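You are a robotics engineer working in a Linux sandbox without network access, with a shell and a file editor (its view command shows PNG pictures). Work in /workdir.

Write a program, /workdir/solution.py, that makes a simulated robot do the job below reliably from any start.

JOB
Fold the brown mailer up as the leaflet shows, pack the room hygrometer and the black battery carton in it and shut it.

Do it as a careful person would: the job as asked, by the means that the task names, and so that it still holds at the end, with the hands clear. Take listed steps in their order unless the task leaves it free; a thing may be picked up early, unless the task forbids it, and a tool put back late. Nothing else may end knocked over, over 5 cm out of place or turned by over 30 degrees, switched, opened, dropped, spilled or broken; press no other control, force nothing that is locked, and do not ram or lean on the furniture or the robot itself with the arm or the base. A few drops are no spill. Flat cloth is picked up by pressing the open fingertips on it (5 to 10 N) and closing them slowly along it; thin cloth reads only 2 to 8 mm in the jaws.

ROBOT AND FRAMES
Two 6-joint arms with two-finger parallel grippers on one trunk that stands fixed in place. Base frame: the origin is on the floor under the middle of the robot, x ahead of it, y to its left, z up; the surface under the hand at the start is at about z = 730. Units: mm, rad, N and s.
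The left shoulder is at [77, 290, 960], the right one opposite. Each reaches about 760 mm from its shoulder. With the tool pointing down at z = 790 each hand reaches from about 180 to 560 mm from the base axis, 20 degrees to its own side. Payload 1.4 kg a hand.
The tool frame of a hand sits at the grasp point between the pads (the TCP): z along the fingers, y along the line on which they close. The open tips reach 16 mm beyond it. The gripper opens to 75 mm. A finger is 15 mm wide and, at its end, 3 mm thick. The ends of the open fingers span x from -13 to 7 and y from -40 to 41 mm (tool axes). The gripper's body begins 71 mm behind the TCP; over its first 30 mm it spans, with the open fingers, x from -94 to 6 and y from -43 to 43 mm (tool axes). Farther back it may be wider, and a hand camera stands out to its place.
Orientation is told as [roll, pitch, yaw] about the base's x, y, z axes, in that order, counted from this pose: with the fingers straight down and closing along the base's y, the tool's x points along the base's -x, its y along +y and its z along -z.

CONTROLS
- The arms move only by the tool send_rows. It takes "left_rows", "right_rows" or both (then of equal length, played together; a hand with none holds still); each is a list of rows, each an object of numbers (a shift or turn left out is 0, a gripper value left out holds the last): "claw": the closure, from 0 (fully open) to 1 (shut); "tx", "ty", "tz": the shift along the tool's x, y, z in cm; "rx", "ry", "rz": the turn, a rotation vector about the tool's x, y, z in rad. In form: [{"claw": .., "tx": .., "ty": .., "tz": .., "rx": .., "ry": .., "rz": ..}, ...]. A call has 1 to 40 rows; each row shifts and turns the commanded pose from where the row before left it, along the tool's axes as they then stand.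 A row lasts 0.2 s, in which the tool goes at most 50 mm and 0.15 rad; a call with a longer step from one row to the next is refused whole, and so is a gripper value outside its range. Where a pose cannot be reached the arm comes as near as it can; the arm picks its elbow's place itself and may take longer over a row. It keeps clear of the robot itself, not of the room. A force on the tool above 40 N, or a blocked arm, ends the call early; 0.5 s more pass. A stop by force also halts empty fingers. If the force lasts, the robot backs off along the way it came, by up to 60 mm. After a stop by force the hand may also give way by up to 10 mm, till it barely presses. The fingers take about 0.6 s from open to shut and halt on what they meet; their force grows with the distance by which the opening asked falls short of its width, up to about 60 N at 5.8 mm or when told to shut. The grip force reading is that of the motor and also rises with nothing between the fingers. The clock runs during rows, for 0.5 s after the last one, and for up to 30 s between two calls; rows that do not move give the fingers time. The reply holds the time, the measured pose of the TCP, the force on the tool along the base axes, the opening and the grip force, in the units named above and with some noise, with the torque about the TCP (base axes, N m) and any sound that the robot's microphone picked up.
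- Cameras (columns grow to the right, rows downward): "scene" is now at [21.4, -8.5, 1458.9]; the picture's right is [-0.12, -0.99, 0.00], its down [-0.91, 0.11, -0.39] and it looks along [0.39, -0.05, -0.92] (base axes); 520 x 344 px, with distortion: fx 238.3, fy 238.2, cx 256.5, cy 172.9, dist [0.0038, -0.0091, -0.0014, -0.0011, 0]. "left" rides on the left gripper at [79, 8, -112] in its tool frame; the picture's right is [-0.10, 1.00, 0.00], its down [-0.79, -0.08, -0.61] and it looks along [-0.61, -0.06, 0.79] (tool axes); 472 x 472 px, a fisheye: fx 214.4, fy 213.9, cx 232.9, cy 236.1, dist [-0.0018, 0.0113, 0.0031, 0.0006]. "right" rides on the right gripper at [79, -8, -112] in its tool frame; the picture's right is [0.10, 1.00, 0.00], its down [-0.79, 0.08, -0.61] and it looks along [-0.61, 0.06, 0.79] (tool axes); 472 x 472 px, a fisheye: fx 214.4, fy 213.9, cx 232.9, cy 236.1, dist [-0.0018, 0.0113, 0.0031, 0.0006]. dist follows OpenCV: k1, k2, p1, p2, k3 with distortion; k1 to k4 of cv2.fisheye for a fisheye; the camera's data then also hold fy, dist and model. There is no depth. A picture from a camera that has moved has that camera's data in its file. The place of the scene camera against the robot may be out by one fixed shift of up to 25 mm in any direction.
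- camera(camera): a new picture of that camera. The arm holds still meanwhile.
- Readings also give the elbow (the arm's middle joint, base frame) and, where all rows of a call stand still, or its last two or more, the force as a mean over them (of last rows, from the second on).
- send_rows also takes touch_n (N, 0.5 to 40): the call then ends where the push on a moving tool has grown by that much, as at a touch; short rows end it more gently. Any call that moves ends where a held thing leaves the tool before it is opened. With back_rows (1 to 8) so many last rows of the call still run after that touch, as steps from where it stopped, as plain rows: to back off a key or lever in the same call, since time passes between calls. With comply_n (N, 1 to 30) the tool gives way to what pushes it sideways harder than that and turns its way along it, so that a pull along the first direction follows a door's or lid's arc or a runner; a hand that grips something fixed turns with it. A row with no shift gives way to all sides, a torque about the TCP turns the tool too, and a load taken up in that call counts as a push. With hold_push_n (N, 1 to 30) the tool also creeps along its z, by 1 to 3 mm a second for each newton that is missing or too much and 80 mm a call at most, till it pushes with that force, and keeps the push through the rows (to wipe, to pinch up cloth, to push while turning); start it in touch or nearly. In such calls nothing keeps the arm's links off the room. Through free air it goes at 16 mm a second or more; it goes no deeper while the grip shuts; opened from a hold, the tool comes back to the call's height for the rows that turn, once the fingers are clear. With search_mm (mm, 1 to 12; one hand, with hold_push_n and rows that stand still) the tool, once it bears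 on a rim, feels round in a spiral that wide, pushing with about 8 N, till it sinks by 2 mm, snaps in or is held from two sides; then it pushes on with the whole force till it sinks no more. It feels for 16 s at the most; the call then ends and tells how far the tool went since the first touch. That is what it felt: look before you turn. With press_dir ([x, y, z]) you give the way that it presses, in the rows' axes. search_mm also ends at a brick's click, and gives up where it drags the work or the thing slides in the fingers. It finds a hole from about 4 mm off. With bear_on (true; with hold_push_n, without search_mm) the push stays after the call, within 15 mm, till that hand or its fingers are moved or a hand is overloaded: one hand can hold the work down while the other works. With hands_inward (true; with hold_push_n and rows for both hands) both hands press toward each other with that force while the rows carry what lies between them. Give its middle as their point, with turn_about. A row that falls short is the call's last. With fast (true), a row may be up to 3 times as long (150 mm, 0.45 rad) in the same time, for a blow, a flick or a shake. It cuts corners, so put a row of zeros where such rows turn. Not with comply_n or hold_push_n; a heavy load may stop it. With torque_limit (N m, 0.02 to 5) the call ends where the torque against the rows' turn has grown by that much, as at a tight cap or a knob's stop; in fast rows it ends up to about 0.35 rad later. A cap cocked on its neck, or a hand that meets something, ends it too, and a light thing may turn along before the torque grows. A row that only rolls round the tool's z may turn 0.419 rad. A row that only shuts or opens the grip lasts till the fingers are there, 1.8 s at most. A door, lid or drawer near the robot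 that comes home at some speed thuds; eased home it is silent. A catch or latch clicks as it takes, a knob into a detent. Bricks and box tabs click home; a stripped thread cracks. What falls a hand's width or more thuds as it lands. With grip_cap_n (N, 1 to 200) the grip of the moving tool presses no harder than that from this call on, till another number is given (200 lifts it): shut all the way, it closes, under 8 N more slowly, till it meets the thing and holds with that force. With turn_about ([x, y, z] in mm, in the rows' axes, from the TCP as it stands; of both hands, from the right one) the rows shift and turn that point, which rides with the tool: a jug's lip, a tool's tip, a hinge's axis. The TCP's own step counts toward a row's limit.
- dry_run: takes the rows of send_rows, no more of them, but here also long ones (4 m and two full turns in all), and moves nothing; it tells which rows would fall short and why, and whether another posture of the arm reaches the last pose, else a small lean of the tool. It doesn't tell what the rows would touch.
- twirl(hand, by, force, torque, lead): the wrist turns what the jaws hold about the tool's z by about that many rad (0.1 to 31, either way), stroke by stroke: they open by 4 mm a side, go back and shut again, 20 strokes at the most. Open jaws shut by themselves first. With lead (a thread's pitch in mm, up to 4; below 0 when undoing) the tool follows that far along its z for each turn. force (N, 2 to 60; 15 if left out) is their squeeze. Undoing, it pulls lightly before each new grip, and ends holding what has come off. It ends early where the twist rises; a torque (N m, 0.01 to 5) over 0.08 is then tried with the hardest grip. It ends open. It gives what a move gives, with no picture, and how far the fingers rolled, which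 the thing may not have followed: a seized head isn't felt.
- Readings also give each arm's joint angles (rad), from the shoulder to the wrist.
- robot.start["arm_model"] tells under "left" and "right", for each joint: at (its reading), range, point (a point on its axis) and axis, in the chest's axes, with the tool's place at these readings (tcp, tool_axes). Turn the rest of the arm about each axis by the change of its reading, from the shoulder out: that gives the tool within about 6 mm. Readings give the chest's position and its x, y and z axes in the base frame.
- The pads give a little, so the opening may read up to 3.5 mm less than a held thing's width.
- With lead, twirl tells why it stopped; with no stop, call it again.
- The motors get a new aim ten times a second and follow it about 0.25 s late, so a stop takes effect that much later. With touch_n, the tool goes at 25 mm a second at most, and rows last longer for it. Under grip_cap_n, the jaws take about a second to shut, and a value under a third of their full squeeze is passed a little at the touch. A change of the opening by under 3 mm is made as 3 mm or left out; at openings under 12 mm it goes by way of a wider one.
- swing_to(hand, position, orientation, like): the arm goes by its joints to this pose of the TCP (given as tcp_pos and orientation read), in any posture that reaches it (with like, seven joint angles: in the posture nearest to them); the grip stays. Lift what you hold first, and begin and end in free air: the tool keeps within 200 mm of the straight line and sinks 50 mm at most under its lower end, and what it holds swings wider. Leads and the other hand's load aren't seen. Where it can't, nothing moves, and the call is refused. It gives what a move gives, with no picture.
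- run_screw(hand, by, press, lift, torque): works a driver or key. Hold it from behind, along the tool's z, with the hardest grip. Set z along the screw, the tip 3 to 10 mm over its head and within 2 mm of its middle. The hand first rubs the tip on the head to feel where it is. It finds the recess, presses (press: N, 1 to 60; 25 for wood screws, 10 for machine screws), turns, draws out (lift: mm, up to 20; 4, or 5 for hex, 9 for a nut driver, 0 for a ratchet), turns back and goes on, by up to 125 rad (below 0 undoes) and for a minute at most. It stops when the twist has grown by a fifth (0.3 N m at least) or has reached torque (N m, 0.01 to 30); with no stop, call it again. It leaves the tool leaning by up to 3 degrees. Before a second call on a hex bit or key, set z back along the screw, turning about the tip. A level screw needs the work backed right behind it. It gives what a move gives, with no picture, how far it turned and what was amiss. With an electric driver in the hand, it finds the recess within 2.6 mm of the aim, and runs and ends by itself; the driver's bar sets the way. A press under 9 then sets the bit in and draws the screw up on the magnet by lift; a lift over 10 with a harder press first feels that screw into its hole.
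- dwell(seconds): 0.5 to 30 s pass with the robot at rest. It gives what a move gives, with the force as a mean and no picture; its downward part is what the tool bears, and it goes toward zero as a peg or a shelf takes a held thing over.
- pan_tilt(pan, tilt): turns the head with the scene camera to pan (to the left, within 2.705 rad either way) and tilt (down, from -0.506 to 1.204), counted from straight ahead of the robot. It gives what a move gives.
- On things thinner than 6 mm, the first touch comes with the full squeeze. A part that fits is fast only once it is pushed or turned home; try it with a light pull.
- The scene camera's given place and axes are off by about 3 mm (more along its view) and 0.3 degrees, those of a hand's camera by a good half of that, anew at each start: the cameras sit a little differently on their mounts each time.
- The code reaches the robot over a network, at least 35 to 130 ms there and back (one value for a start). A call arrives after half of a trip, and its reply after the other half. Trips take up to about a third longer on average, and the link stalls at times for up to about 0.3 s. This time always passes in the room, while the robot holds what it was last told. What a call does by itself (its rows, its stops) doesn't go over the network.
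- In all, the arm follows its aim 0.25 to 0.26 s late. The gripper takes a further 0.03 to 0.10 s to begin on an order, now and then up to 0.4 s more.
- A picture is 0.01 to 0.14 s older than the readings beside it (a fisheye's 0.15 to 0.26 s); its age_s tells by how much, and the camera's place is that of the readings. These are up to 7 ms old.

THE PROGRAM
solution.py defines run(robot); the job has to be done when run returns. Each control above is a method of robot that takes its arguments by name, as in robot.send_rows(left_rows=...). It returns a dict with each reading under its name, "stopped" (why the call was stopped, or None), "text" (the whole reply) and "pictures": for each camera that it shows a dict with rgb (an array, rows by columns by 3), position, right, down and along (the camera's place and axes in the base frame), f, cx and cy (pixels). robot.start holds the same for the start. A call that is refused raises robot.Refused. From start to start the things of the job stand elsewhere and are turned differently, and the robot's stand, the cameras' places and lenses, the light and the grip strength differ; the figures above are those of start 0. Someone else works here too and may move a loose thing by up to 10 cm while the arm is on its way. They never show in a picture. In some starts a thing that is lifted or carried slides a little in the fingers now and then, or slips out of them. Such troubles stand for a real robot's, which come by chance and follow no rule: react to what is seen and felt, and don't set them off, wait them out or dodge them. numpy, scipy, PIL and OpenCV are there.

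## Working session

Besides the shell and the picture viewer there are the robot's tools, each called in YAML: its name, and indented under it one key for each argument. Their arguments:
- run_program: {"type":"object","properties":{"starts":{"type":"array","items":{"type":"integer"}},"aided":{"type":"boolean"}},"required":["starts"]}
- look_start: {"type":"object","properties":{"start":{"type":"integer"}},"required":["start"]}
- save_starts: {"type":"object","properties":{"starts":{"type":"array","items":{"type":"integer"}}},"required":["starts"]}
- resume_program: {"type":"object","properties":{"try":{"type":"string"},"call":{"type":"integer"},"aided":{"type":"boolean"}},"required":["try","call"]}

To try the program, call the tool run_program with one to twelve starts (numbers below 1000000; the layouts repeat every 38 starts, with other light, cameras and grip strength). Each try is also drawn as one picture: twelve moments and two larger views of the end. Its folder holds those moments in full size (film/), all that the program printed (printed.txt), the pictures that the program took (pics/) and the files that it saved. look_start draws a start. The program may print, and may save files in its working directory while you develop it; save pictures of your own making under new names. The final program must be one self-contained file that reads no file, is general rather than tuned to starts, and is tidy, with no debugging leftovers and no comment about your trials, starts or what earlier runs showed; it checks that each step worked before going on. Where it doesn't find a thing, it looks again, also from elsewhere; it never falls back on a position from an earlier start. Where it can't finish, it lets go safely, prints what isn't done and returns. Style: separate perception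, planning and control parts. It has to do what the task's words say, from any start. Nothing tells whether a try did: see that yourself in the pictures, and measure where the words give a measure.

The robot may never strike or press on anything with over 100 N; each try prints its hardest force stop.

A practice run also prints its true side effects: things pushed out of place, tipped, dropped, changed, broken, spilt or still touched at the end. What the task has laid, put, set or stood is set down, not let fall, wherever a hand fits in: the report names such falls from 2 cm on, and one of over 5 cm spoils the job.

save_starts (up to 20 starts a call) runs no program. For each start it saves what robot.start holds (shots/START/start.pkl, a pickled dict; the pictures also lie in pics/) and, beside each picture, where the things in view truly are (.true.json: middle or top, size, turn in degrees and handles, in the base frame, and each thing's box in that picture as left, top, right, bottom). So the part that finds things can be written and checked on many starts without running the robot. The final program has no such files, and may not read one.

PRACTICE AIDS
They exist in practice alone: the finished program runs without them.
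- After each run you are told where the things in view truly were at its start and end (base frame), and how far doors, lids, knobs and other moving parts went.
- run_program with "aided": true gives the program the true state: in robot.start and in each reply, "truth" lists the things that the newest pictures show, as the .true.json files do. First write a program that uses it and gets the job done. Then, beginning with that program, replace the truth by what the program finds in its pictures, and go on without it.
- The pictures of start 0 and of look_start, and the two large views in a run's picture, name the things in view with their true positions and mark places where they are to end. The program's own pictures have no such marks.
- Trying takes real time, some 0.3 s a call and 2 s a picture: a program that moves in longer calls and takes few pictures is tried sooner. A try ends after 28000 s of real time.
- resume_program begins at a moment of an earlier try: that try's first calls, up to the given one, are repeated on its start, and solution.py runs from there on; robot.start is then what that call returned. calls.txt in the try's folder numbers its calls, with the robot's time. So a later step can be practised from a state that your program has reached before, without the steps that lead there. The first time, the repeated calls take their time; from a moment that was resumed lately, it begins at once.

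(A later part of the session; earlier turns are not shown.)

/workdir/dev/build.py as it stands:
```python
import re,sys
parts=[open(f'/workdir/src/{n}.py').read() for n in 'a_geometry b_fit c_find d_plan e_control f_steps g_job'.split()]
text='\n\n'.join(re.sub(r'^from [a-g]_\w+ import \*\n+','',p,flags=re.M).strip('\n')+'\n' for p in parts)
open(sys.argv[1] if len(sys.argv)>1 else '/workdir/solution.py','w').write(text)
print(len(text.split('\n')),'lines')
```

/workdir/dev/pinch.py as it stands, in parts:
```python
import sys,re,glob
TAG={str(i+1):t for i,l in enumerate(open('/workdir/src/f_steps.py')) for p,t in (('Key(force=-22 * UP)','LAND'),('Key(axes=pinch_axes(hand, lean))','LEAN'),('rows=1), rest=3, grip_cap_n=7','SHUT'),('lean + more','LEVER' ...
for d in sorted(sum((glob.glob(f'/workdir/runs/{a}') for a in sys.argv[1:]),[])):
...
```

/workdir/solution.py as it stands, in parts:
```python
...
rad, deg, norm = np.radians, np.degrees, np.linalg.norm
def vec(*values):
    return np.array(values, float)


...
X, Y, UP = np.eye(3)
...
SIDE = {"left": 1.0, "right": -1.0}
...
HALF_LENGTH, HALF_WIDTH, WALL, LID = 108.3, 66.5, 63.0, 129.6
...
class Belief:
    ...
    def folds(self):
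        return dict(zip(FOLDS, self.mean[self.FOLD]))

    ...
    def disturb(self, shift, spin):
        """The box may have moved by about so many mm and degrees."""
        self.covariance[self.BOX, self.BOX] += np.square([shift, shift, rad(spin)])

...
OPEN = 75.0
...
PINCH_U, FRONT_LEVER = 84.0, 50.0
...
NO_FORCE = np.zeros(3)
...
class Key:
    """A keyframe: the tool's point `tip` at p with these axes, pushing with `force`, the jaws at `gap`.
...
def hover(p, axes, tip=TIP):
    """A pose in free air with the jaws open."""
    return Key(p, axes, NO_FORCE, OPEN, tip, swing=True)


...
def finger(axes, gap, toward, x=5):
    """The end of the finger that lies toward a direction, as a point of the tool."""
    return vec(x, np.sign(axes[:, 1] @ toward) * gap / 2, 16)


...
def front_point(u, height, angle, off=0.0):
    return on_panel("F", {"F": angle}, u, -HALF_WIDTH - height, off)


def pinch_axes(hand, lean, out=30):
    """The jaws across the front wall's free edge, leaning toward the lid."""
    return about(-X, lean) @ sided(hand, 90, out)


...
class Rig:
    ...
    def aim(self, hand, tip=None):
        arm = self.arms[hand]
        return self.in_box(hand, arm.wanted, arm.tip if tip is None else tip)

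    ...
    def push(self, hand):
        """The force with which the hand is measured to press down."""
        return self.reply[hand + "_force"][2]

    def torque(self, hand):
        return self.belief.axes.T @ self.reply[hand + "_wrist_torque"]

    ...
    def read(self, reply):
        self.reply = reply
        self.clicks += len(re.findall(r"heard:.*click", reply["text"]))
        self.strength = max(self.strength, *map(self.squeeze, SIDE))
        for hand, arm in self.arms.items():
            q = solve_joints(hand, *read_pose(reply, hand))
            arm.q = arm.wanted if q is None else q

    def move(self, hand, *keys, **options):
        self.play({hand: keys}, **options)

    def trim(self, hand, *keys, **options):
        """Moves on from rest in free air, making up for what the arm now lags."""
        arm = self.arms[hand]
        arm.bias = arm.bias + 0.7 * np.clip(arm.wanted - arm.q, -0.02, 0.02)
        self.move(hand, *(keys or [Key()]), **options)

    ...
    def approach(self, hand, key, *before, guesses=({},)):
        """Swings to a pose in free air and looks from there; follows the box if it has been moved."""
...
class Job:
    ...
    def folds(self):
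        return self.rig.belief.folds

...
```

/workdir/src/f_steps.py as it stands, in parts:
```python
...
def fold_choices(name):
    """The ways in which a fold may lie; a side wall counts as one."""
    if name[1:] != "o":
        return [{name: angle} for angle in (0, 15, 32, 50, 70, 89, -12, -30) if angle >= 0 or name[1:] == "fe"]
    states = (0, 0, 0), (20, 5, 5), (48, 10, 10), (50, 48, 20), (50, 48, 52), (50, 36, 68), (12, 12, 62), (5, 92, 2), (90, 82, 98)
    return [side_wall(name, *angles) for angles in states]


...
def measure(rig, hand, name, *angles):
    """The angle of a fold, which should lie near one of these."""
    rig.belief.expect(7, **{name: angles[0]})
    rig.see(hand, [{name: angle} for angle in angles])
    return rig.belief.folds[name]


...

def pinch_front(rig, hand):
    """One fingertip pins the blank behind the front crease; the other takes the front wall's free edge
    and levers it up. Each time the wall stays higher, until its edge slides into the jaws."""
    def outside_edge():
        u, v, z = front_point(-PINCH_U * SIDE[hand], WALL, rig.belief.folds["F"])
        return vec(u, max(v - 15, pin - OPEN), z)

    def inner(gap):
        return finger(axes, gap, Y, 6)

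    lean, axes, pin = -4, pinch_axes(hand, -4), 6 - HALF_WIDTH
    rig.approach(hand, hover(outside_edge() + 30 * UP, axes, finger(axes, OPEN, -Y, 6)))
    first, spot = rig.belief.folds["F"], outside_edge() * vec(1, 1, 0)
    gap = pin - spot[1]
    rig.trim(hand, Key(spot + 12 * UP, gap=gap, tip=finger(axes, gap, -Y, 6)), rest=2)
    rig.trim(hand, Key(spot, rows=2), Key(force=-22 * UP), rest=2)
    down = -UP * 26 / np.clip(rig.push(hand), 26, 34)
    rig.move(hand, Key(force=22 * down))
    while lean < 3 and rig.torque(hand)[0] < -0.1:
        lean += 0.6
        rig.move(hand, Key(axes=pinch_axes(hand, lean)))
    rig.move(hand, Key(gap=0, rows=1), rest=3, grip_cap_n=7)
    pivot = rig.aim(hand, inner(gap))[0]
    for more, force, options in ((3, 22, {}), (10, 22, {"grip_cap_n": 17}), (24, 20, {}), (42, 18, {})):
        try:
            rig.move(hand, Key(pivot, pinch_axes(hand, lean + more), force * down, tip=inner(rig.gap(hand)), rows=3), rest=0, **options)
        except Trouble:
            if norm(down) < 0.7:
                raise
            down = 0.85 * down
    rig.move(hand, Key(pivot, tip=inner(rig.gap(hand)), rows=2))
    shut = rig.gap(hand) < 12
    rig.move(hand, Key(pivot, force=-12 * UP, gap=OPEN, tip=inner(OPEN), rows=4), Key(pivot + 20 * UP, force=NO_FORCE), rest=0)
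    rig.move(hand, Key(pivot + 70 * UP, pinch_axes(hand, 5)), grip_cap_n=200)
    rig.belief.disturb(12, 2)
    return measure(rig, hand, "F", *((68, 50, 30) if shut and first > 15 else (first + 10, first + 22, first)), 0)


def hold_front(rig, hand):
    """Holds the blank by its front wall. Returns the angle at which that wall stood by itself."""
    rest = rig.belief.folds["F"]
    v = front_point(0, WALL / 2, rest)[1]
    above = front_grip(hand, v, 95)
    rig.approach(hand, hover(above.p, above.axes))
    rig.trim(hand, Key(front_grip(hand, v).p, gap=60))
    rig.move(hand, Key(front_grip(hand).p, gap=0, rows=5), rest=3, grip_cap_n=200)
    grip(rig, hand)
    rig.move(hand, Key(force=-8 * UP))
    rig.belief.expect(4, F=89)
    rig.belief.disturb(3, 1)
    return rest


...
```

```bash
cd /workdir && python3 - <<'EOF'
p='/workdir/src/f_steps.py';s=open(p).read()
a=s.index('def pinch_front(');b=s.index('def hold_front(')
new='''def pinch_front(rig, hand):
    """One fingertip pins the blank behind the front crease; the other takes the front wall's free edge
    and levers it up. Each time the wall stays higher, until its edge slides into the jaws. The edge of
    a flat wall creeps off the fingertip, so that stroke is firm and quick."""
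    def outside_edge():
        u, v, z = front_point(-PINCH_U * SIDE[hand], WALL, rig.belief.folds["F"])
        return vec(u, max(v - 15, pin - OPEN), z)

    def inner(gap):
        return finger(axes, gap, Y, 6)

    def lever(more, force, **options):
        key = Key(pivot, pinch_axes(hand, lean + more), force * down, tip=inner(rig.gap(hand)), rows=3)
        try:
            rig.move(hand, key, rest=0, **options)
        except Trouble:
            if norm(down) < 0.7:
                raise
            down[:] = 0.85 * down

    lean, axes, pin = -4, pinch_axes(hand, -4), 6 - HALF_WIDTH
    rig.approach(hand, hover(outside_edge() + 30 * UP, axes, finger(axes, OPEN, -Y, 6)))
    flat, spot = rig.belief.folds["F"] < 15, outside_edge() * vec(1, 1, 0)
    first, gap = rig.belief.folds["F"], pin - spot[1]
    rig.trim(hand, Key(spot + 12 * UP, gap=gap, tip=finger(axes, gap, -Y, 6)), rest=2)
    rig.trim(hand, Key(spot, rows=2), Key(force=-22 * UP), rest=2)
    down = -UP * 26 / np.clip(rig.push(hand), 26, 34)
    rig.move(hand, Key(force=22 * down))
    while lean < 3 and rig.torque(hand)[0] < -0.1:
        lean += 0.6
        rig.move(hand, Key(axes=pinch_axes(hand, lean)))
    rig.move(hand, Key(gap=0, rows=1), rest=3, grip_cap_n=7)
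    pivot = rig.aim(hand, inner(gap))[0]
    lever(3, 22)
    if flat:
        down *= 28 / np.clip(rig.push(hand), 21.5, 28)
        lever(3, 22, grip_cap_n=17)
        lever(42, 20)
    else:
        lever(10, 22, grip_cap_n=17)
        lever(24, 20)
        lever(42, 18)
    rig.move(hand, Key(pivot, tip=inner(rig.gap(hand)), rows=2))
    caught = rig.gap(hand) < 12 and not flat
    rig.move(hand, Key(pivot, force=-12 * UP, gap=OPEN, tip=inner(OPEN), rows=4),
             Key(pivot + 20 * UP, force=NO_FORCE), rest=0)
    rig.move(hand, Key(pivot + 70 * UP, pinch_axes(hand, 5)), grip_cap_n=200)
    rig.belief.disturb(12, 2)
    return measure(rig, hand, "F", *((68, 50, 30) if caught else (first + 10, first + 22, first)), 0)


'''
new=new.replace('''    flat, spot = rig.belief.folds["F"] < 15, outside_edge() * vec(1, 1, 0)
    first, gap = rig.belief.folds["F"], pin - spot[1]
''','''    first, spot = rig.belief.folds["F"], outside_edge() * vec(1, 1, 0)
    flat, gap = first < 15, pin - spot[1]
''')
s=s[:a]+new+s[b:]
old='''    states = (0, 0, 0), (20, 5, 5), (48, 10, 10), (50, 48, 20), (50, 48, 52), (50, 36, 68), (12, 12, 62), (5, 92, 2), (90, 82, 98)
'''
assert old in s
s=s.replace(old,'''    states = [(0, 0, 0), (20, 5, 5), (48, 10, 10), (50, 48, 20), (50, 48, 52), (50, 36, 68), (12, 12, 62),
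              (5, 92, 2), (90, 82, 98)]
''')
open(p,'w').write(s)
EOF
grep -n "def fold_choices" -A14 src/f_steps.py; python3 dev/build.py && cp solution.py sol_140.py && python3 -c "import ast;ast.parse(open('/workdir/solution.py').read())"; python3 -m pyflakes solution.py 2>&1 | head
```

```text
51:def fold_choices(name):
52-    """The ways in which a fold may lie; a side wall counts as one."""
53-    if name[1:] != "o":
54-        return [{name: angle} for angle in (0, 15, 32, 50, 70, 89, -12, -30) if angle >= 0 or name[1:] == "fe"]
55-    states = [(0, 0, 0), (20, 5, 5), (48, 10, 10), (50, 48, 20), (50, 48, 52), (50, 36, 68), (12, 12, 62),
56-              (5, 92, 2), (90, 82, 98)]
57-    return [side_wall(name, *angles) for angles in states]
58-
59-
60-def overlook(rig, hand, x, y):
61-    """Holds a hand's camera high over a spot of the table."""
62-    box = rig.belief.axes
63-    rig.move(hand, hover(box.T @ (vec(x, y, 940) - rig.belief.origin), box.T @ TOOL_DOWN, np.zeros(3)), rest=2)
64-
65-
2369 lines
python3.13: No module named pyflakes
```

run_program:
  starts: [5032,5033,5035,5036,5037,5039,5040,5042,5043,5044,5046,5047]
  aided: false

```text
start 5032: the program ran to its end; ended at 754 s after 400 calls; force stops 0; side effects: none; picture: runs/140_start5032/film.png
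truly, at the start (base frame, mm): brown mailer middle [425.0, 52.0, 731.0], turned 161.0 degrees; room hygrometer middle [396.0, 329.0, 740.0], turned -5.0 degrees; brown mailer inside top [423.0, 49.0, 733.0], turned 161.0 degrees; black battery carton middle [415.0, -328.0, 738.0], turned 134.0 degrees; brown mailer lid middle [362.0, -132.0, 731.0], turned to 0.0 degrees (shut 90.0, open 0.0); brown mailer right lid wing middle [248.0, -95.0, 731.0], turned to 0.0 degrees (shut 90.0, open 0.0); brown mailer tuck flap middle [333.0, -220.0, 731.0], turned to -0.0 degrees (shut 90.0, open 0.0); brown mailer back wall middle [393.0, -41.0, 731.0], turned to -0.0 degrees (shut 90.0, open 0.0); brown mailer right back ear middle [266.0, 4.0, 731.0], turned to 0.0 degrees (shut 90.0, open 0.0); brown mailer left lid wing middle [476.0, -172.0, 731.0], turned to 0.0 degrees (shut 90.0, open 0.0); brown mailer left back ear middle [521.0, -83.0, 731.0], turned to 0.0 degrees (shut 90.0, open 0.0); brown mailer right outer wall middle [292.0, 97.0, 731.0], turned to 0.0 degrees (shut 90.0, open 0.0); spacer middle [484.0, 550.0, 743.0], turned -90.0 degrees; brown mailer right wall top middle [259.0, 108.0, 731.0], turned to 0.0 degrees (shut 90.0, open 0.0); shield roof middle [495.0, 448.0, 738.0], turned -90.0 degrees; brown mailer right inner wall middle [226.0, 119.0, 731.0], turned to 0.0 degrees (shut 90.0, open 0.0)
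truly, at the end (base frame, mm): brown mailer middle [409.0, -1.0, 731.0], turned -92.0 degrees; room hygrometer middle [400.0, 40.0, 743.0], turned -1.0 degrees; black battery carton middle [396.0, -53.0, 741.0], turned 176.0 degrees; blue plug middle [474.0, -500.0, 736.0], turned 0.0 degrees; spacer middle [484.0, 550.0, 743.0], turned -90.0 degrees; shield roof middle [495.0, 448.0, 738.0], turned -90.0 degrees; red plug middle [513.0, -528.0, 736.0], turned 0.0 degrees; spacer middle [528.0, 550.0, 743.0], turned -90.0 degrees; yellow plug middle [552.0, -500.0, 736.0], turned 0.0 degrees; right peg strip middle [550.0, 550.0, 736.0], turned -90.0 degrees; thumb nut middle [568.0, 480.0, 737.0], turned -90.0 degrees; shield base middle [515.0, 660.0, 787.0], turned -90.0 degrees; thumb nut middle [568.0, 420.0, 737.0], turned -90.0 degrees; spacer middle [572.0, 550.0, 743.0], turned -90.0 degrees; green plug middle [591.0, -530.0, 735.0], turned 0.0 degrees; spacer middle [616.0, 550.0, 743.0], turned -90.0 degrees
truly, parts that move: brown mailer lid turns from 90 (shut) to 0 (open) degrees: 0 at the start, -1.3 to 91 on the way, 91 at the end; brown mailer right lid wing turns from 90 (shut) to 0 (open) degrees: 0 at the start, 0 to 172 on the way, 93.9 at the end; brown mailer tuck flap turns from 90 (shut) to 0 (open) degrees: -0 at the start, -1.5 to 119.4 on the way, 88.6 at the end; brown mailer back wall turns from 90 (shut) to 0 (open) degrees: -0 at the start, -0.1 to 91.2 on the way, 91 at the end; brown mailer right back ear turns from 90 (shut) to 0 (open) degrees: 0 at the start, 0 to 172 on the way, 89.6 at the end; brown mailer left lid wing turns from 90 (shut) to 0 (open) degrees: 0 at the start, 0 to 172 on the way, 89.1 at the end; brown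 mailer left back ear turns from 90 (shut) to 0 (open) degrees: 0 at the start, 0 to 172 on the way, 89.6 at the end; brown mailer right outer wall turns from 90 (shut) to 0 (open) degrees: 0 at the start, 0 to 90.4 on the way, 89.6 at the end
The mailer is folded, packed and shut.

start 5033: the program ran to its end; ended at 681 s after 343 calls; force stops 0; side effects: none; picture: runs/140_start5033/film.png
truly, at the start (base frame, mm): brown mailer middle [390.0, -73.0, 731.0], turned -78.0 degrees; room hygrometer middle [378.0, 293.0, 740.0], turned -157.0 degrees; brown mailer inside top [394.0, -72.0, 733.0], turned -78.0 degrees; black battery carton middle [416.0, -388.0, 738.0], turned 34.0 degrees; brown mailer left wall top middle [355.0, 98.0, 731.0], turned to 0.0 degrees (shut 90.0, open 0.0); brown mailer left outer wall middle [362.0, 64.0, 731.0], turned to 0.0 degrees (shut 90.0, open 0.0); brown mailer left inner wall middle [348.0, 132.0, 731.0], turned to 0.0 degrees (shut 90.0, open 0.0); brown mailer left front ear middle [268.0, 39.0, 731.0], turned to -0.0 degrees (shut 90.0, open 0.0); brown mailer front wall middle [295.0, -93.0, 731.0], turned to 0.0 degrees (shut 90.0, open 0.0); brown mailer right front ear middle [323.0, -225.0, 731.0], turned to -0.0 degrees (shut 90.0, open 0.0); brown mailer left back ear middle [458.0, 79.0, 731.0], turned to 0.0 degrees (shut 90.0, open 0.0); brown mailer right outer wall middle [419.0, -210.0, 731.0], turned to 0.0 degrees (shut 90.0, open 0.0); brown mailer right wall top middle [426.0, -244.0, 731.0], turned to 0.0 degrees (shut 90.0, open 0.0); brown mailer back wall middle [486.0, -53.0, 731.0], turned to -0.0 degrees (shut 90.0, open 0.0); brown mailer right inner wall middle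 [433.0, -278.0, 731.0], turned to 0.0 degrees (shut 90.0, open 0.0); brown mailer left lid wing middle [558.0, 85.0, 731.0], turned to 0.0 degrees (shut 90.0, open 0.0)
truly, at the end (base frame, mm): brown mailer middle [398.0, -63.0, 731.0], turned -91.0 degrees; black battery carton middle [386.0, -111.0, 741.0], turned 178.0 degrees; blue plug middle [474.0, -500.0, 736.0], turned 0.0 degrees; spacer middle [484.0, 550.0, 743.0], turned -90.0 degrees; shield roof middle [495.0, 448.0, 738.0], turned -90.0 degrees; red plug middle [513.0, -528.0, 736.0], turned 0.0 degrees; spacer middle [528.0, 550.0, 743.0], turned -90.0 degrees; yellow plug middle [552.0, -500.0, 736.0], turned 0.0 degrees; right peg strip middle [550.0, 550.0, 736.0], turned -90.0 degrees; brown mailer right wall top middle [396.0, -169.0, 795.0], turned to 80.3 degrees (shut 90.0, open 0.0); thumb nut middle [568.0, 480.0, 737.0], turned -90.0 degrees; shield base middle [515.0, 660.0, 787.0], turned -90.0 degrees; thumb nut middle [568.0, 420.0, 737.0], turned -90.0 degrees; spacer middle [572.0, 550.0, 743.0], turned -90.0 degrees; brown mailer right outer wall middle [396.0, -172.0, 763.0], turned to 89.6 degrees (shut 90.0, open 0.0); brown mailer right inner wall middle [396.0, -165.0, 765.0], turned to 98.9 degrees (shut 90.0, open 0.0)
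truly, parts that move: brown mailer left wall top turns from 90 (shut) to 0 (open) degrees: 0 at the start, 0 to 98.1 on the way, 82.6 at the end; brown mailer left outer wall turns from 90 (shut) to 0 (open) degrees: 0 at the start, 0 to 90.4 on the way, 89.6 at the end; brown mailer left inner wall turns from 90 (shut) to 0 (open) degrees: 0 at the start, 0 to 100 on the way, 96.7 at the end; brown mailer left front ear turns from 90 (shut) to 0 (open) degrees: -0 at the start, -28.9 to 172 on the way, 89.6 at the end; brown mailer front wall turns from 90 (shut) to 0 (open) degrees: 0 at the start, 0 to 148.9 on the way, 89.2 at the end; brown mailer right front ear turns from 90 (shut) to 0 (open) degrees: -0 at the start, -18.8 to 172 on the way, 89.6 at the end; brown mailer left back ear turns from 90 (shut) to 0 (open) degrees: 0 at the start, 0 to 172 on the way, 89.6 at the end; brown mailer right outer wall turns from 90 (shut) to 0 (open) degrees: 0 at the start, 0 to 90.4 on the way, 89.6 at the end
The mailer is folded, packed and shut.

start 5035: the program ran to its end; ended at 771 s after 405 calls; force stops 1, the hardest at 40 N; side effects: none; picture: runs/140_start5035/film.png
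truly, at the start (base frame, mm): brown mailer middle [435.0, -72.0, 731.0], turned -106.0 degrees; room hygrometer middle [457.0, 234.0, 740.0], turned -85.0 degrees; brown mailer inside top [439.0, -74.0, 733.0], turned -106.0 degrees; black battery carton middle [439.0, -444.0, 738.0], turned -17.0 degrees; brown mailer left front ear middle [379.0, 84.0, 731.0], turned to -0.0 degrees (shut 90.0, open 0.0); brown mailer front wall middle [341.0, -46.0, 731.0], turned to 0.0 degrees (shut 90.0, open 0.0); brown mailer right front ear middle [305.0, -176.0, 731.0], turned to -0.0 degrees (shut 90.0, open 0.0); brown mailer right wall top middle [387.0, -241.0, 731.0], turned to 0.0 degrees (shut 90.0, open 0.0); brown mailer right inner wall middle [378.0, -274.0, 731.0], turned to 0.0 degrees (shut 90.0, open 0.0); brown mailer right outer wall middle [397.0, -207.0, 731.0], turned to 0.0 degrees (shut 90.0, open 0.0); brown mailer left outer wall middle [474.0, 62.0, 731.0], turned to 0.0 degrees (shut 90.0, open 0.0); brown mailer right back ear middle [491.0, -229.0, 731.0], turned to 0.0 degrees (shut 90.0, open 0.0); brown mailer left wall top middle [483.0, 96.0, 731.0], turned to 0.0 degrees (shut 90.0, open 0.0); brown mailer left inner wall middle [493.0, 129.0, 731.0], turned to 0.0 degrees (shut 90.0, open 0.0); brown mailer back wall middle [530.0, -99.0, 731.0], turned to -0.0 degrees (shut 90.0, open 0.0); brown mailer right lid wing middle [591.0, -242.0, 731.0], turned to 0.0 degrees (shut 90.0, open 0.0)
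truly, at the end (base frame, mm): brown mailer middle [405.0, -58.0, 731.0], turned -90.0 degrees; spacer middle [534.0, 500.0, 743.0], turned -90.0 degrees; blue plug middle [524.0, -550.0, 736.0], turned 0.0 degrees; shield roof middle [545.0, 398.0, 738.0], turned -90.0 degrees; spacer middle [578.0, 500.0, 743.0], turned -90.0 degrees; brown mailer right wall top middle [404.0, -163.0, 795.0], turned to 82.1 degrees (shut 90.0, open 0.0); red plug middle [563.0, -578.0, 736.0], turned 0.0 degrees; shield base middle [565.0, 610.0, 787.0], turned -90.0 degrees; brown mailer right outer wall middle [404.0, -166.0, 763.0], turned to 89.6 degrees (shut 90.0, open 0.0); brown mailer right inner wall middle [405.0, -159.0, 764.0], turned to 97.2 degrees (shut 90.0, open 0.0); brown mailer right lid wing middle [404.0, -151.0, 769.0], turned to 99.6 degrees (shut 90.0, open 0.0); right peg strip middle [600.0, 500.0, 736.0], turned -90.0 degrees; yellow plug middle [602.0, -550.0, 736.0], turned 0.0 degrees; spacer middle [622.0, 500.0, 743.0], turned -90.0 degrees; thumb nut middle [618.0, 430.0, 737.0], turned -90.0 degrees; thumb nut middle [618.0, 370.0, 737.0], turned -90.0 degrees
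truly, parts that move: brown mailer left front ear turns from 90 (shut) to 0 (open) degrees: -0 at the start, -25.8 to 171.2 on the way, 89.6 at the end; brown mailer front wall turns from 90 (shut) to 0 (open) degrees: 0 at the start, 0 to 147.6 on the way, 89.3 at the end; brown mailer right front ear turns from 90 (shut) to 0 (open) degrees: -0 at the start, -25.8 to 172 on the way, 89.6 at the end; brown mailer right wall top turns from 90 (shut) to 0 (open) degrees: 0 at the start, 0 to 99.3 on the way, 82.1 at the end; brown mailer right inner wall turns from 90 (shut) to 0 (open) degrees: 0 at the start, 0 to 108.4 on the way, 97.2 at the end; brown mailer right outer wall turns from 90 (shut) to 0 (open) degrees: 0 at the start, -0.1 to 90.4 on the way, 89.6 at the end; brown mailer left outer wall turns from 90 (shut) to 0 (open) degrees: 0 at the start, -0.1 to 90.4 on the way, 89.6 at the end; brown mailer right back ear turns from 90 (shut) to 0 (open) degrees: 0 at the start, 0 to 172 on the way, 89.6 at the end
The mailer is folded, packed and shut.

start 5036: the program ran to its end; ended at 944 s after 546 calls; force stops 0; side effects: none; picture: runs/140_start5036/film.png
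truly, at the start (base frame, mm): brown mailer middle [414.0, -91.0, 731.0], turned -73.0 degrees; room hygrometer middle [514.0, 261.0, 740.0], turned 60.0 degrees; brown mailer inside top [418.0, -90.0, 733.0], turned -73.0 degrees; black battery carton middle [493.0, -397.0, 738.0], turned -121.0 degrees; brown mailer left inner wall middle [354.0, 109.0, 731.0], turned to 0.0 degrees (shut 90.0, open 0.0); brown mailer left wall top middle [364.0, 76.0, 731.0], turned to 0.0 degrees (shut 90.0, open 0.0); brown mailer left outer wall middle [374.0, 43.0, 731.0], turned to 0.0 degrees (shut 90.0, open 0.0); brown mailer left front ear middle [283.0, 10.0, 731.0], turned to -0.0 degrees (shut 90.0, open 0.0); brown mailer left back ear middle [468.0, 66.0, 731.0], turned to 0.0 degrees (shut 90.0, open 0.0); brown mailer front wall middle [321.0, -119.0, 731.0], turned to 0.0 degrees (shut 90.0, open 0.0); brown mailer back wall middle [508.0, -63.0, 731.0], turned to -0.0 degrees (shut 90.0, open 0.0); brown mailer left lid wing middle [567.0, 81.0, 731.0], turned to 0.0 degrees (shut 90.0, open 0.0); blue plug middle [524.0, -500.0, 736.0], turned 0.0 degrees; red plug middle [563.0, -528.0, 736.0], turned 0.0 degrees; brown mailer lid middle [601.0, -35.0, 731.0], turned to 0.0 degrees (shut 90.0, open 0.0); yellow plug middle [602.0, -500.0, 736.0], turned 0.0 degrees
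truly, at the end (base frame, mm): brown mailer middle [390.0, -63.0, 731.0], turned -92.0 degrees; black battery carton middle [378.0, -109.0, 741.0], turned -3.0 degrees; blue plug middle [524.0, -500.0, 736.0], turned 0.0 degrees; spacer middle [534.0, 550.0, 743.0], turned -90.0 degrees; shield roof middle [545.0, 448.0, 738.0], turned -90.0 degrees; brown mailer right wall top middle [386.0, -168.0, 795.0], turned to 81.1 degrees (shut 90.0, open 0.0); red plug middle [563.0, -528.0, 736.0], turned 0.0 degrees; brown mailer right outer wall middle [386.0, -172.0, 763.0], turned to 89.6 degrees (shut 90.0, open 0.0); brown mailer right inner wall middle [387.0, -164.0, 765.0], turned to 98.2 degrees (shut 90.0, open 0.0); brown mailer right lid wing middle [387.0, -159.0, 769.0], turned to 93.6 degrees (shut 90.0, open 0.0); spacer middle [578.0, 550.0, 743.0], turned -90.0 degrees; yellow plug middle [602.0, -500.0, 736.0], turned 0.0 degrees; right peg strip middle [600.0, 550.0, 736.0], turned -90.0 degrees; shield base middle [565.0, 660.0, 787.0], turned -90.0 degrees; thumb nut middle [618.0, 480.0, 737.0], turned -90.0 degrees; thumb nut middle [618.0, 420.0, 737.0], turned -90.0 degrees
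truly, parts that move: brown mailer left inner wall turns from 90 (shut) to 0 (open) degrees: 0 at the start, 0 to 107.3 on the way, 96.9 at the end; brown mailer left wall top turns from 90 (shut) to 0 (open) degrees: 0 at the start, 0 to 99.3 on the way, 82.4 at the end; brown mailer left outer wall turns from 90 (shut) to 0 (open) degrees: 0 at the start, 0 to 90.4 on the way, 89.6 at the end; brown mailer left front ear turns from 90 (shut) to 0 (open) degrees: -0 at the start, -27 to 172 on the way, 89.6 at the end; brown mailer left back ear turns from 90 (shut) to 0 (open) degrees: 0 at the start, 0 to 172 on the way, 89.6 at the end; brown mailer front wall turns from 90 (shut) to 0 (open) degrees: 0 at the start, 0 to 148 on the way, 89.2 at the end; brown mailer back wall turns from 90 (shut) to 0 (open) degrees: -0 at the start, -0.5 to 91.2 on the way, 91 at the end; brown mailer left lid wing turns from 90 (shut) to 0 (open) degrees: 0 at the start, 0 to 172 on the way, 90.3 at the end
Trouble in raising the front wall: the front wall does not stay up
The mailer is folded, packed and shut.

start 5037: the program ran to its end; ended at 772 s after 393 calls; force stops 0; side effects: none; picture: runs/140_start5037/film.png
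truly, at the start (base frame, mm): brown mailer middle [281.0, -18.0, 731.0], turned -118.0 degrees; room hygrometer middle [272.0, 274.0, 740.0], turned -126.0 degrees; brown mailer inside top [285.0, -20.0, 733.0], turned -118.0 degrees; black battery carton middle [278.0, -413.0, 738.0], turned 78.0 degrees; brown mailer front wall middle [195.0, 28.0, 731.0], turned to 0.0 degrees (shut 90.0, open 0.0); brown mailer left outer wall middle [347.0, 105.0, 731.0], turned to 0.0 degrees (shut 90.0, open 0.0); brown mailer left front ear middle [259.0, 146.0, 731.0], turned to -0.0 degrees (shut 90.0, open 0.0); brown mailer left wall top middle [364.0, 136.0, 731.0], turned to 0.0 degrees (shut 90.0, open 0.0); brown mailer back wall middle [368.0, -65.0, 731.0], turned to -0.0 degrees (shut 90.0, open 0.0); brown mailer left back ear middle [430.0, 55.0, 731.0], turned to 0.0 degrees (shut 90.0, open 0.0); brown mailer left inner wall middle [380.0, 166.0, 731.0], turned to 0.0 degrees (shut 90.0, open 0.0); brown mailer right back ear middle [303.0, -183.0, 731.0], turned to 0.0 degrees (shut 90.0, open 0.0); brown mailer right outer wall middle [215.0, -142.0, 731.0], turned to 0.0 degrees (shut 90.0, open 0.0); brown mailer right front ear middle [132.0, -91.0, 731.0], turned to -0.0 degrees (shut 90.0, open 0.0); brown mailer right wall top middle [198.0, -172.0, 731.0], turned to 0.0 degrees (shut 90.0, open 0.0); brown mailer right inner wall middle [182.0, -203.0, 731.0], turned to 0.0 degrees (shut 90.0, open 0.0)
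truly, at the end (base frame, mm): brown mailer middle [387.0, -24.0, 731.0], turned -92.0 degrees; black battery carton middle [377.0, -66.0, 741.0], turned 86.0 degrees; spacer middle [384.0, 500.0, 743.0], turned -90.0 degrees; blue plug middle [374.0, -550.0, 736.0], turned 0.0 degrees; shield roof middle [395.0, 398.0, 738.0], turned -90.0 degrees; spacer middle [428.0, 500.0, 743.0], turned -90.0 degrees; red plug middle [413.0, -578.0, 736.0], turned 0.0 degrees; right peg strip middle [450.0, 500.0, 736.0], turned -90.0 degrees; shield base middle [415.0, 610.0, 787.0], turned -90.0 degrees; spacer middle [472.0, 500.0, 743.0], turned -90.0 degrees; thumb nut middle [468.0, 430.0, 737.0], turned -90.0 degrees; yellow plug middle [452.0, -550.0, 736.0], turned 0.0 degrees; thumb nut middle [468.0, 370.0, 737.0], turned -90.0 degrees; spacer middle [516.0, 500.0, 743.0], turned -90.0 degrees; green plug middle [491.0, -580.0, 735.0], turned 0.0 degrees; bronze filter cap middle [520.0, 548.0, 740.0], turned -90.0 degrees
truly, parts that move: brown mailer front wall turns from 90 (shut) to 0 (open) degrees: 0 at the start, 0 to 147.9 on the way, 89.2 at the end; brown mailer left outer wall turns from 90 (shut) to 0 (open) degrees: 0 at the start, 0 to 90.4 on the way, 89.6 at the end; brown mailer left front ear turns from 90 (shut) to 0 (open) degrees: -0 at the start, -26.1 to 171.5 on the way, 89.6 at the end; brown mailer left wall top turns from 90 (shut) to 0 (open) degrees: 0 at the start, 0 to 99.3 on the way, 80.6 at the end; brown mailer back wall turns from 90 (shut) to 0 (open) degrees: -0 at the start, -0 to 91.2 on the way, 91.2 at the end; brown mailer left back ear turns from 90 (shut) to 0 (open) degrees: 0 at the start, 0 to 172 on the way, 89.6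 at the end; brown mailer left inner wall turns from 90 (shut) to 0 (open) degrees: 0 at the start, 0 to 110.5 on the way, 98.7 at the end; brown mailer right back ear turns from 90 (shut) to 0 (open) degrees: 0 at the start, 0 to 172 on the way, 89.6 at the end
The mailer is folded, packed and shut.

start 5039: the program ran to its end; ended at 681 s after 355 calls; force stops 0; side effects: none; picture: runs/140_start5039/film.png
truly, at the start (base frame, mm): brown mailer middle [355.0, -6.0, 731.0], turned -119.0 degrees; room hygrometer middle [314.0, 364.0, 740.0], turned 46.0 degrees; brown mailer inside top [358.0, -8.0, 733.0], turned -119.0 degrees; black battery carton middle [340.0, -296.0, 738.0], turned 10.0 degrees; brown mailer left front ear middle [334.0, 159.0, 731.0], turned to -0.0 degrees (shut 90.0, open 0.0); brown mailer left inner wall middle [455.0, 178.0, 731.0], turned to 0.0 degrees (shut 90.0, open 0.0); brown mailer left wall top middle [438.0, 148.0, 731.0], turned to 0.0 degrees (shut 90.0, open 0.0); brown mailer left outer wall middle [422.0, 117.0, 731.0], turned to 0.0 degrees (shut 90.0, open 0.0); brown mailer right outer wall middle [287.0, -128.0, 731.0], turned to 0.0 degrees (shut 90.0, open 0.0); brown mailer right wall top middle [271.0, -159.0, 731.0], turned to 0.0 degrees (shut 90.0, open 0.0); brown mailer right inner wall middle [254.0, -189.0, 731.0], turned to 0.0 degrees (shut 90.0, open 0.0); brown mailer right back ear middle [375.0, -170.0, 731.0], turned to 0.0 degrees (shut 90.0, open 0.0); brown mailer right front ear middle [205.0, -78.0, 731.0], turned to -0.0 degrees (shut 90.0, open 0.0); brown mailer left back ear middle [504.0, 66.0, 731.0], turned to 0.0 degrees (shut 90.0, open 0.0); brown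 mailer front wall middle [269.0, 41.0, 731.0], turned to 0.0 degrees (shut 90.0, open 0.0); brown mailer back wall middle [441.0, -53.0, 731.0], turned to -0.0 degrees (shut 90.0, open 0.0)
truly, at the end (base frame, mm): brown mailer middle [364.0, 43.0, 731.0], turned -95.0 degrees; blue plug middle [424.0, -450.0, 736.0], turned 0.0 degrees; shield roof middle [445.0, 498.0, 738.0], turned -90.0 degrees; spacer middle [434.0, 600.0, 743.0], turned -90.0 degrees; red plug middle [463.0, -478.0, 736.0], turned 0.0 degrees; spacer middle [478.0, 600.0, 743.0], turned -90.0 degrees; yellow plug middle [502.0, -450.0, 736.0], turned 0.0 degrees; thumb nut middle [518.0, 470.0, 737.0], turned -90.0 degrees; thumb nut middle [518.0, 530.0, 737.0], turned -90.0 degrees; right peg strip middle [500.0, 600.0, 736.0], turned -90.0 degrees; spacer middle [522.0, 600.0, 743.0], turned -90.0 degrees; green plug middle [541.0, -480.0, 735.0], turned 0.0 degrees; shield base middle [465.0, 710.0, 787.0], turned -90.0 degrees; solar cell middle [578.0, 500.0, 735.0], turned -90.0 degrees; brown mailer left wall top middle [373.0, 148.0, 795.0], turned to 81.7 degrees (shut 90.0, open 0.0); spacer middle [566.0, 600.0, 743.0], turned -90.0 degrees
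truly, parts that move: brown mailer left front ear turns from 90 (shut) to 0 (open) degrees: -0 at the start, -23.3 to 171.6 on the way, 89.6 at the end; brown mailer left inner wall turns from 90 (shut) to 0 (open) degrees: 0 at the start, 0 to 105.2 on the way, 97.6 at the end; brown mailer left wall top turns from 90 (shut) to 0 (open) degrees: 0 at the start, 0 to 98.5 on the way, 81.7 at the end; brown mailer left outer wall turns from 90 (shut) to 0 (open) degrees: 0 at the start, -1.5 to 90.4 on the way, 89.6 at the end; brown mailer right outer wall turns from 90 (shut) to 0 (open) degrees: 0 at the start, -0.2 to 90.4 on the way, 89.6 at the end; brown mailer right wall top turns from 90 (shut) to 0 (open) degrees: 0 at the start, 0 to 99.4 on the way, 80.3 at the end; brown mailer right inner wall turns from 90 (shut) to 0 (open) degrees: 0 at the start, 0 to 111.1 on the way, 98.9 at the end; brown mailer right back ear turns from 90 (shut) to 0 (open) degrees: 0 at the start, 0 to 172 on the way, 89.6 at the end
The mailer is folded, packed and shut.

start 5040: the program ran to its end; ended at 1084 s after 587 calls; force stops 1, the hardest at 40 N; side effects: none; picture: runs/140_start5040/film.png
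truly, at the start (base frame, mm): brown mailer middle [359.0, 28.0, 731.0], turned -87.0 degrees; room hygrometer middle [452.0, 359.0, 740.0], turned 58.0 degrees; brown mailer inside top [363.0, 28.0, 733.0], turned -87.0 degrees; black battery carton middle [382.0, -277.0, 738.0], turned 76.0 degrees; brown mailer left inner wall middle [346.0, 237.0, 731.0], turned to 0.0 degrees (shut 90.0, open 0.0); brown mailer left wall top middle [348.0, 202.0, 731.0], turned to 0.0 degrees (shut 90.0, open 0.0); brown mailer left outer wall middle [350.0, 168.0, 731.0], turned to 0.0 degrees (shut 90.0, open 0.0); brown mailer right front ear middle [270.0, -113.0, 731.0], turned to -0.0 degrees (shut 90.0, open 0.0); brown mailer left back ear middle [447.0, 168.0, 731.0], turned to 0.0 degrees (shut 90.0, open 0.0); brown mailer left front ear middle [254.0, 157.0, 731.0], turned to -0.0 degrees (shut 90.0, open 0.0); brown mailer front wall middle [261.0, 22.0, 731.0], turned to 0.0 degrees (shut 90.0, open 0.0); brown mailer right outer wall middle [367.0, -112.0, 731.0], turned to 0.0 degrees (shut 90.0, open 0.0); brown mailer right wall top middle [369.0, -147.0, 731.0], turned to 0.0 degrees (shut 90.0, open 0.0); brown mailer right inner wall middle [371.0, -181.0, 731.0], turned to 0.0 degrees (shut 90.0, open 0.0); brown mailer left lid wing middle [547.0, 160.0, 731.0], turned to 0.0 degrees (shut 90.0, open 0.0); brown mailer right back ear middle [464.0, -101.0, 731.0], turned to 0.0 degrees (shut 90.0, open 0.0)
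truly, at the end (base frame, mm): brown mailer middle [406.0, 35.0, 731.0], turned -92.0 degrees; black battery carton middle [393.0, -11.0, 741.0], turned 176.0 degrees; blue plug middle [474.0, -450.0, 736.0], turned 0.0 degrees; shield roof middle [495.0, 498.0, 738.0], turned -90.0 degrees; spacer middle [484.0, 600.0, 743.0], turned -90.0 degrees; red plug middle [513.0, -478.0, 736.0], turned 0.0 degrees; spacer middle [528.0, 600.0, 743.0], turned -90.0 degrees; yellow plug middle [552.0, -450.0, 736.0], turned 0.0 degrees; thumb nut middle [568.0, 470.0, 737.0], turned -90.0 degrees; thumb nut middle [568.0, 530.0, 737.0], turned -90.0 degrees; right peg strip middle [550.0, 600.0, 736.0], turned -90.0 degrees; spacer middle [572.0, 600.0, 743.0], turned -90.0 degrees; brown mailer left wall top middle [409.0, 140.0, 795.0], turned to 80.4 degrees (shut 90.0, open 0.0); green plug middle [591.0, -480.0, 735.0], turned 0.0 degrees; brown mailer left front ear middle [372.0, 141.0, 762.0], turned to 89.6 degrees (shut 90.0, open 0.0); shield base middle [515.0, 710.0, 787.0], turned -90.0 degrees
truly, parts that move: brown mailer left inner wall turns from 90 (shut) to 0 (open) degrees: 0 at the start, 0 to 109.4 on the way, 98.8 at the end; brown mailer left wall top turns from 90 (shut) to 0 (open) degrees: 0 at the start, 0 to 99.2 on the way, 80.4 at the end; brown mailer left outer wall turns from 90 (shut) to 0 (open) degrees: 0 at the start, 0 to 90.4 on the way, 89.6 at the end; brown mailer right front ear turns from 90 (shut) to 0 (open) degrees: -0 at the start, -20.9 to 170.6 on the way, 89.6 at the end; brown mailer left back ear turns from 90 (shut) to 0 (open) degrees: 0 at the start, 0 to 172 on the way, 89.6 at the end; brown mailer left front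 ear turns from 90 (shut) to 0 (open) degrees: -0 at the start, -6.3 to 164.1 on the way, 89.6 at the end; brown mailer front wall turns from 90 (shut) to 0 (open) degrees: 0 at the start, 0 to 145.9 on the way, 89.2 at the end; brown mailer right outer wall turns from 90 (shut) to 0 (open) degrees: 0 at the start, 0 to 90.4 on the way, 89.6 at the end
Trouble in raising the front wall: the front wall does not stay up
The mailer is folded, packed and shut.

start 5042: the program ran to its end; ended at 750 s after 404 calls; force stops 0; side effects: none; picture: runs/140_start5042/film.png
truly, at the start (base frame, mm): brown mailer middle [314.0, 4.0, 731.0], turned -67.0 degrees; room hygrometer middle [316.0, 338.0, 740.0], turned -164.0 degrees; brown mailer inside top [317.0, 6.0, 733.0], turned -67.0 degrees; black battery carton middle [366.0, -301.0, 738.0], turned 16.0 degrees; brown mailer right outer wall middle [369.0, -124.0, 731.0], turned to 0.0 degrees (shut 90.0, open 0.0); brown mailer right front ear middle [278.0, -158.0, 731.0], turned to -0.0 degrees (shut 90.0, open 0.0); brown mailer right wall top middle [383.0, -156.0, 731.0], turned to 0.0 degrees (shut 90.0, open 0.0); brown mailer front wall middle [224.0, -35.0, 731.0], turned to 0.0 degrees (shut 90.0, open 0.0); brown mailer right inner wall middle [396.0, -188.0, 731.0], turned to 0.0 degrees (shut 90.0, open 0.0); brown mailer right back ear middle [456.0, -81.0, 731.0], turned to 0.0 degrees (shut 90.0, open 0.0); brown mailer back wall middle [404.0, 43.0, 731.0], turned to -0.0 degrees (shut 90.0, open 0.0); brown mailer left outer wall middle [258.0, 133.0, 731.0], turned to 0.0 degrees (shut 90.0, open 0.0); brown mailer left back ear middle [349.0, 166.0, 731.0], turned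 to 0.0 degrees (shut 90.0, open 0.0); brown mailer left wall top middle [244.0, 165.0, 731.0], turned to 0.0 degrees (shut 90.0, open 0.0); brown mailer left inner wall middle [231.0, 196.0, 731.0], turned to 0.0 degrees (shut 90.0, open 0.0); brown mailer left front ear middle [171.0, 90.0, 731.0], turned to -0.0 degrees (shut 90.0, open 0.0)
truly, at the end (base frame, mm): brown mailer middle [385.0, 6.0, 731.0], turned -87.0 degrees; black battery carton middle [377.0, -44.0, 741.0], turned -178.0 degrees; blue plug middle [424.0, -450.0, 736.0], turned 0.0 degrees; shield roof middle [445.0, 498.0, 738.0], turned -90.0 degrees; spacer middle [434.0, 600.0, 743.0], turned -90.0 degrees; red plug middle [463.0, -478.0, 736.0], turned 0.0 degrees; spacer middle [478.0, 600.0, 743.0], turned -90.0 degrees; yellow plug middle [502.0, -450.0, 736.0], turned 0.0 degrees; thumb nut middle [518.0, 470.0, 737.0], turned -90.0 degrees; thumb nut middle [518.0, 530.0, 737.0], turned -90.0 degrees; right peg strip middle [500.0, 600.0, 736.0], turned -90.0 degrees; spacer middle [522.0, 600.0, 743.0], turned -90.0 degrees; green plug middle [541.0, -480.0, 735.0], turned 0.0 degrees; shield base middle [465.0, 710.0, 787.0], turned -90.0 degrees; solar cell middle [578.0, 500.0, 735.0], turned -90.0 degrees; spacer middle [566.0, 600.0, 743.0], turned -90.0 degrees
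truly, parts that move: brown mailer right outer wall turns from 90 (shut) to 0 (open) degrees: 0 at the start, 0 to 90.4 on the way, 89.6 at the end; brown mailer right front ear turns from 90 (shut) to 0 (open) degrees: -0 at the start, -22.8 to 166.4 on the way, 89.6 at the end; brown mailer right wall top turns from 90 (shut) to 0 (open) degrees: 0 at the start, 0 to 98.6 on the way, 80.7 at the end; brown mailer front wall turns from 90 (shut) to 0 (open) degrees: 0 at the start, 0 to 146.7 on the way, 89.2 at the end; brown mailer right inner wall turns from 90 (shut) to 0 (open) degrees: 0 at the start, 0 to 110.7 on the way, 98.5 at the end; brown mailer right back ear turns from 90 (shut) to 0 (open) degrees: 0 at the start, 0 to 172 on the way, 89.6 at the end; brown mailer back wall turns from 90 (shut) to 0 (open) degrees: -0 at the start, -0.1 to 91.2 on the way, 91.2 at the end; brown mailer left outer wall turns from 90 (shut) to 0 (open) degrees: 0 at the start, -0.8 to 90.4 on the way, 89.6 at the end
The mailer is folded, packed and shut.

start 5043: the program ran to its end; ended at 762 s after 383 calls; force stops 0; side effects: none; picture: runs/140_start5043/film.png
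truly, at the start (base frame, mm): brown mailer middle [376.0, 5.0, 731.0], turned -113.0 degrees; room hygrometer middle [303.0, 449.0, 740.0], turned -52.0 degrees; brown mailer inside top [380.0, 3.0, 733.0], turned -113.0 degrees; black battery carton middle [409.0, -296.0, 738.0], turned 21.0 degrees; brown mailer left front ear middle [340.0, 167.0, 731.0], turned to -0.0 degrees (shut 90.0, open 0.0); brown mailer right outer wall middle [321.0, -124.0, 731.0], turned to 0.0 degrees (shut 90.0, open 0.0); brown mailer right wall top middle [307.0, -156.0, 731.0], turned to 0.0 degrees (shut 90.0, open 0.0); brown mailer right front ear middle [234.0, -81.0, 731.0], turned to -0.0 degrees (shut 90.0, open 0.0); brown mailer left outer wall middle [431.0, 133.0, 731.0], turned to 0.0 degrees (shut 90.0, open 0.0); brown mailer left wall top middle [445.0, 165.0, 731.0], turned to 0.0 degrees (shut 90.0, open 0.0); brown mailer right inner wall middle [294.0, -188.0, 731.0], turned to 0.0 degrees (shut 90.0, open 0.0); brown mailer left inner wall middle [458.0, 197.0, 731.0], turned to 0.0 degrees (shut 90.0, open 0.0); brown mailer right back ear middle [412.0, -157.0, 731.0], turned to 0.0 degrees (shut 90.0, open 0.0); brown mailer front wall middle [286.0, 43.0, 731.0], turned to 0.0 degrees (shut 90.0, open 0.0); brown mailer back wall middle [466.0, -34.0, 731.0], turned to -0.0 degrees (shut 90.0, open 0.0); brown mailer left back ear middle [518.0, 90.0, 731.0], turned to 0.0 degrees (shut 90.0, open 0.0)
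truly, at the end (base frame, mm): brown mailer middle [373.0, 68.0, 731.0], turned -93.0 degrees; black battery carton middle [359.0, 19.0, 741.0], turned -178.0 degrees; blue plug middle [424.0, -400.0, 736.0], turned 0.0 degrees; shield roof middle [445.0, 548.0, 738.0], turned -90.0 degrees; red plug middle [463.0, -428.0, 736.0], turned 0.0 degrees; spacer middle [434.0, 650.0, 743.0], turned -90.0 degrees; yellow plug middle [502.0, -400.0, 736.0], turned 0.0 degrees; thumb nut middle [518.0, 520.0, 737.0], turned -90.0 degrees; spacer middle [478.0, 650.0, 743.0], turned -90.0 degrees; thumb nut middle [518.0, 580.0, 737.0], turned -90.0 degrees; green plug middle [541.0, -430.0, 735.0], turned 0.0 degrees; brown mailer left wall top middle [378.0, 174.0, 795.0], turned to 81.3 degrees (shut 90.0, open 0.0); right peg strip middle [500.0, 650.0, 736.0], turned -90.0 degrees; brown mailer left front ear middle [341.0, 175.0, 762.0], turned to 89.6 degrees (shut 90.0, open 0.0); spacer middle [522.0, 650.0, 743.0], turned -90.0 degrees; brown mailer left outer wall middle [378.0, 177.0, 763.0], turned to 89.6 degrees (shut 90.0, open 0.0)
truly, parts that move: brown mailer left front ear turns from 90 (shut) to 0 (open) degrees: -0 at the start, -24.6 to 161.8 on the way, 89.6 at the end; brown mailer right outer wall turns from 90 (shut) to 0 (open) degrees: 0 at the start, 0 to 90.4 on the way, 89.6 at the end; brown mailer right wall top turns from 90 (shut) to 0 (open) degrees: 0 at the start, 0 to 98 on the way, 80.6 at the end; brown mailer right front ear turns from 90 (shut) to 0 (open) degrees: -0 at the start, -24.6 to 171.9 on the way, 89.6 at the end; brown mailer left outer wall turns from 90 (shut) to 0 (open) degrees: 0 at the start, -0.9 to 90.4 on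 the way, 89.6 at the end; brown mailer left wall top turns from 90 (shut) to 0 (open) degrees: 0 at the start, 0 to 99.5 on the way, 81.3 at the end; brown mailer right inner wall turns from 90 (shut) to 0 (open) degrees: 0 at the start, 0 to 109.5 on the way, 98.6 at the end; brown mailer left inner wall turns from 90 (shut) to 0 (open) degrees: 0 at the start, 0 to 110.1 on the way, 97.9 at the end
Trouble in packing the battery carton: the black battery carton is not where it was
The mailer is folded, packed and shut.

start 5044: the program ran to its end; ended at 726 s after 356 calls; force stops 0; side effects: none; picture: runs/140_start5044/film.png
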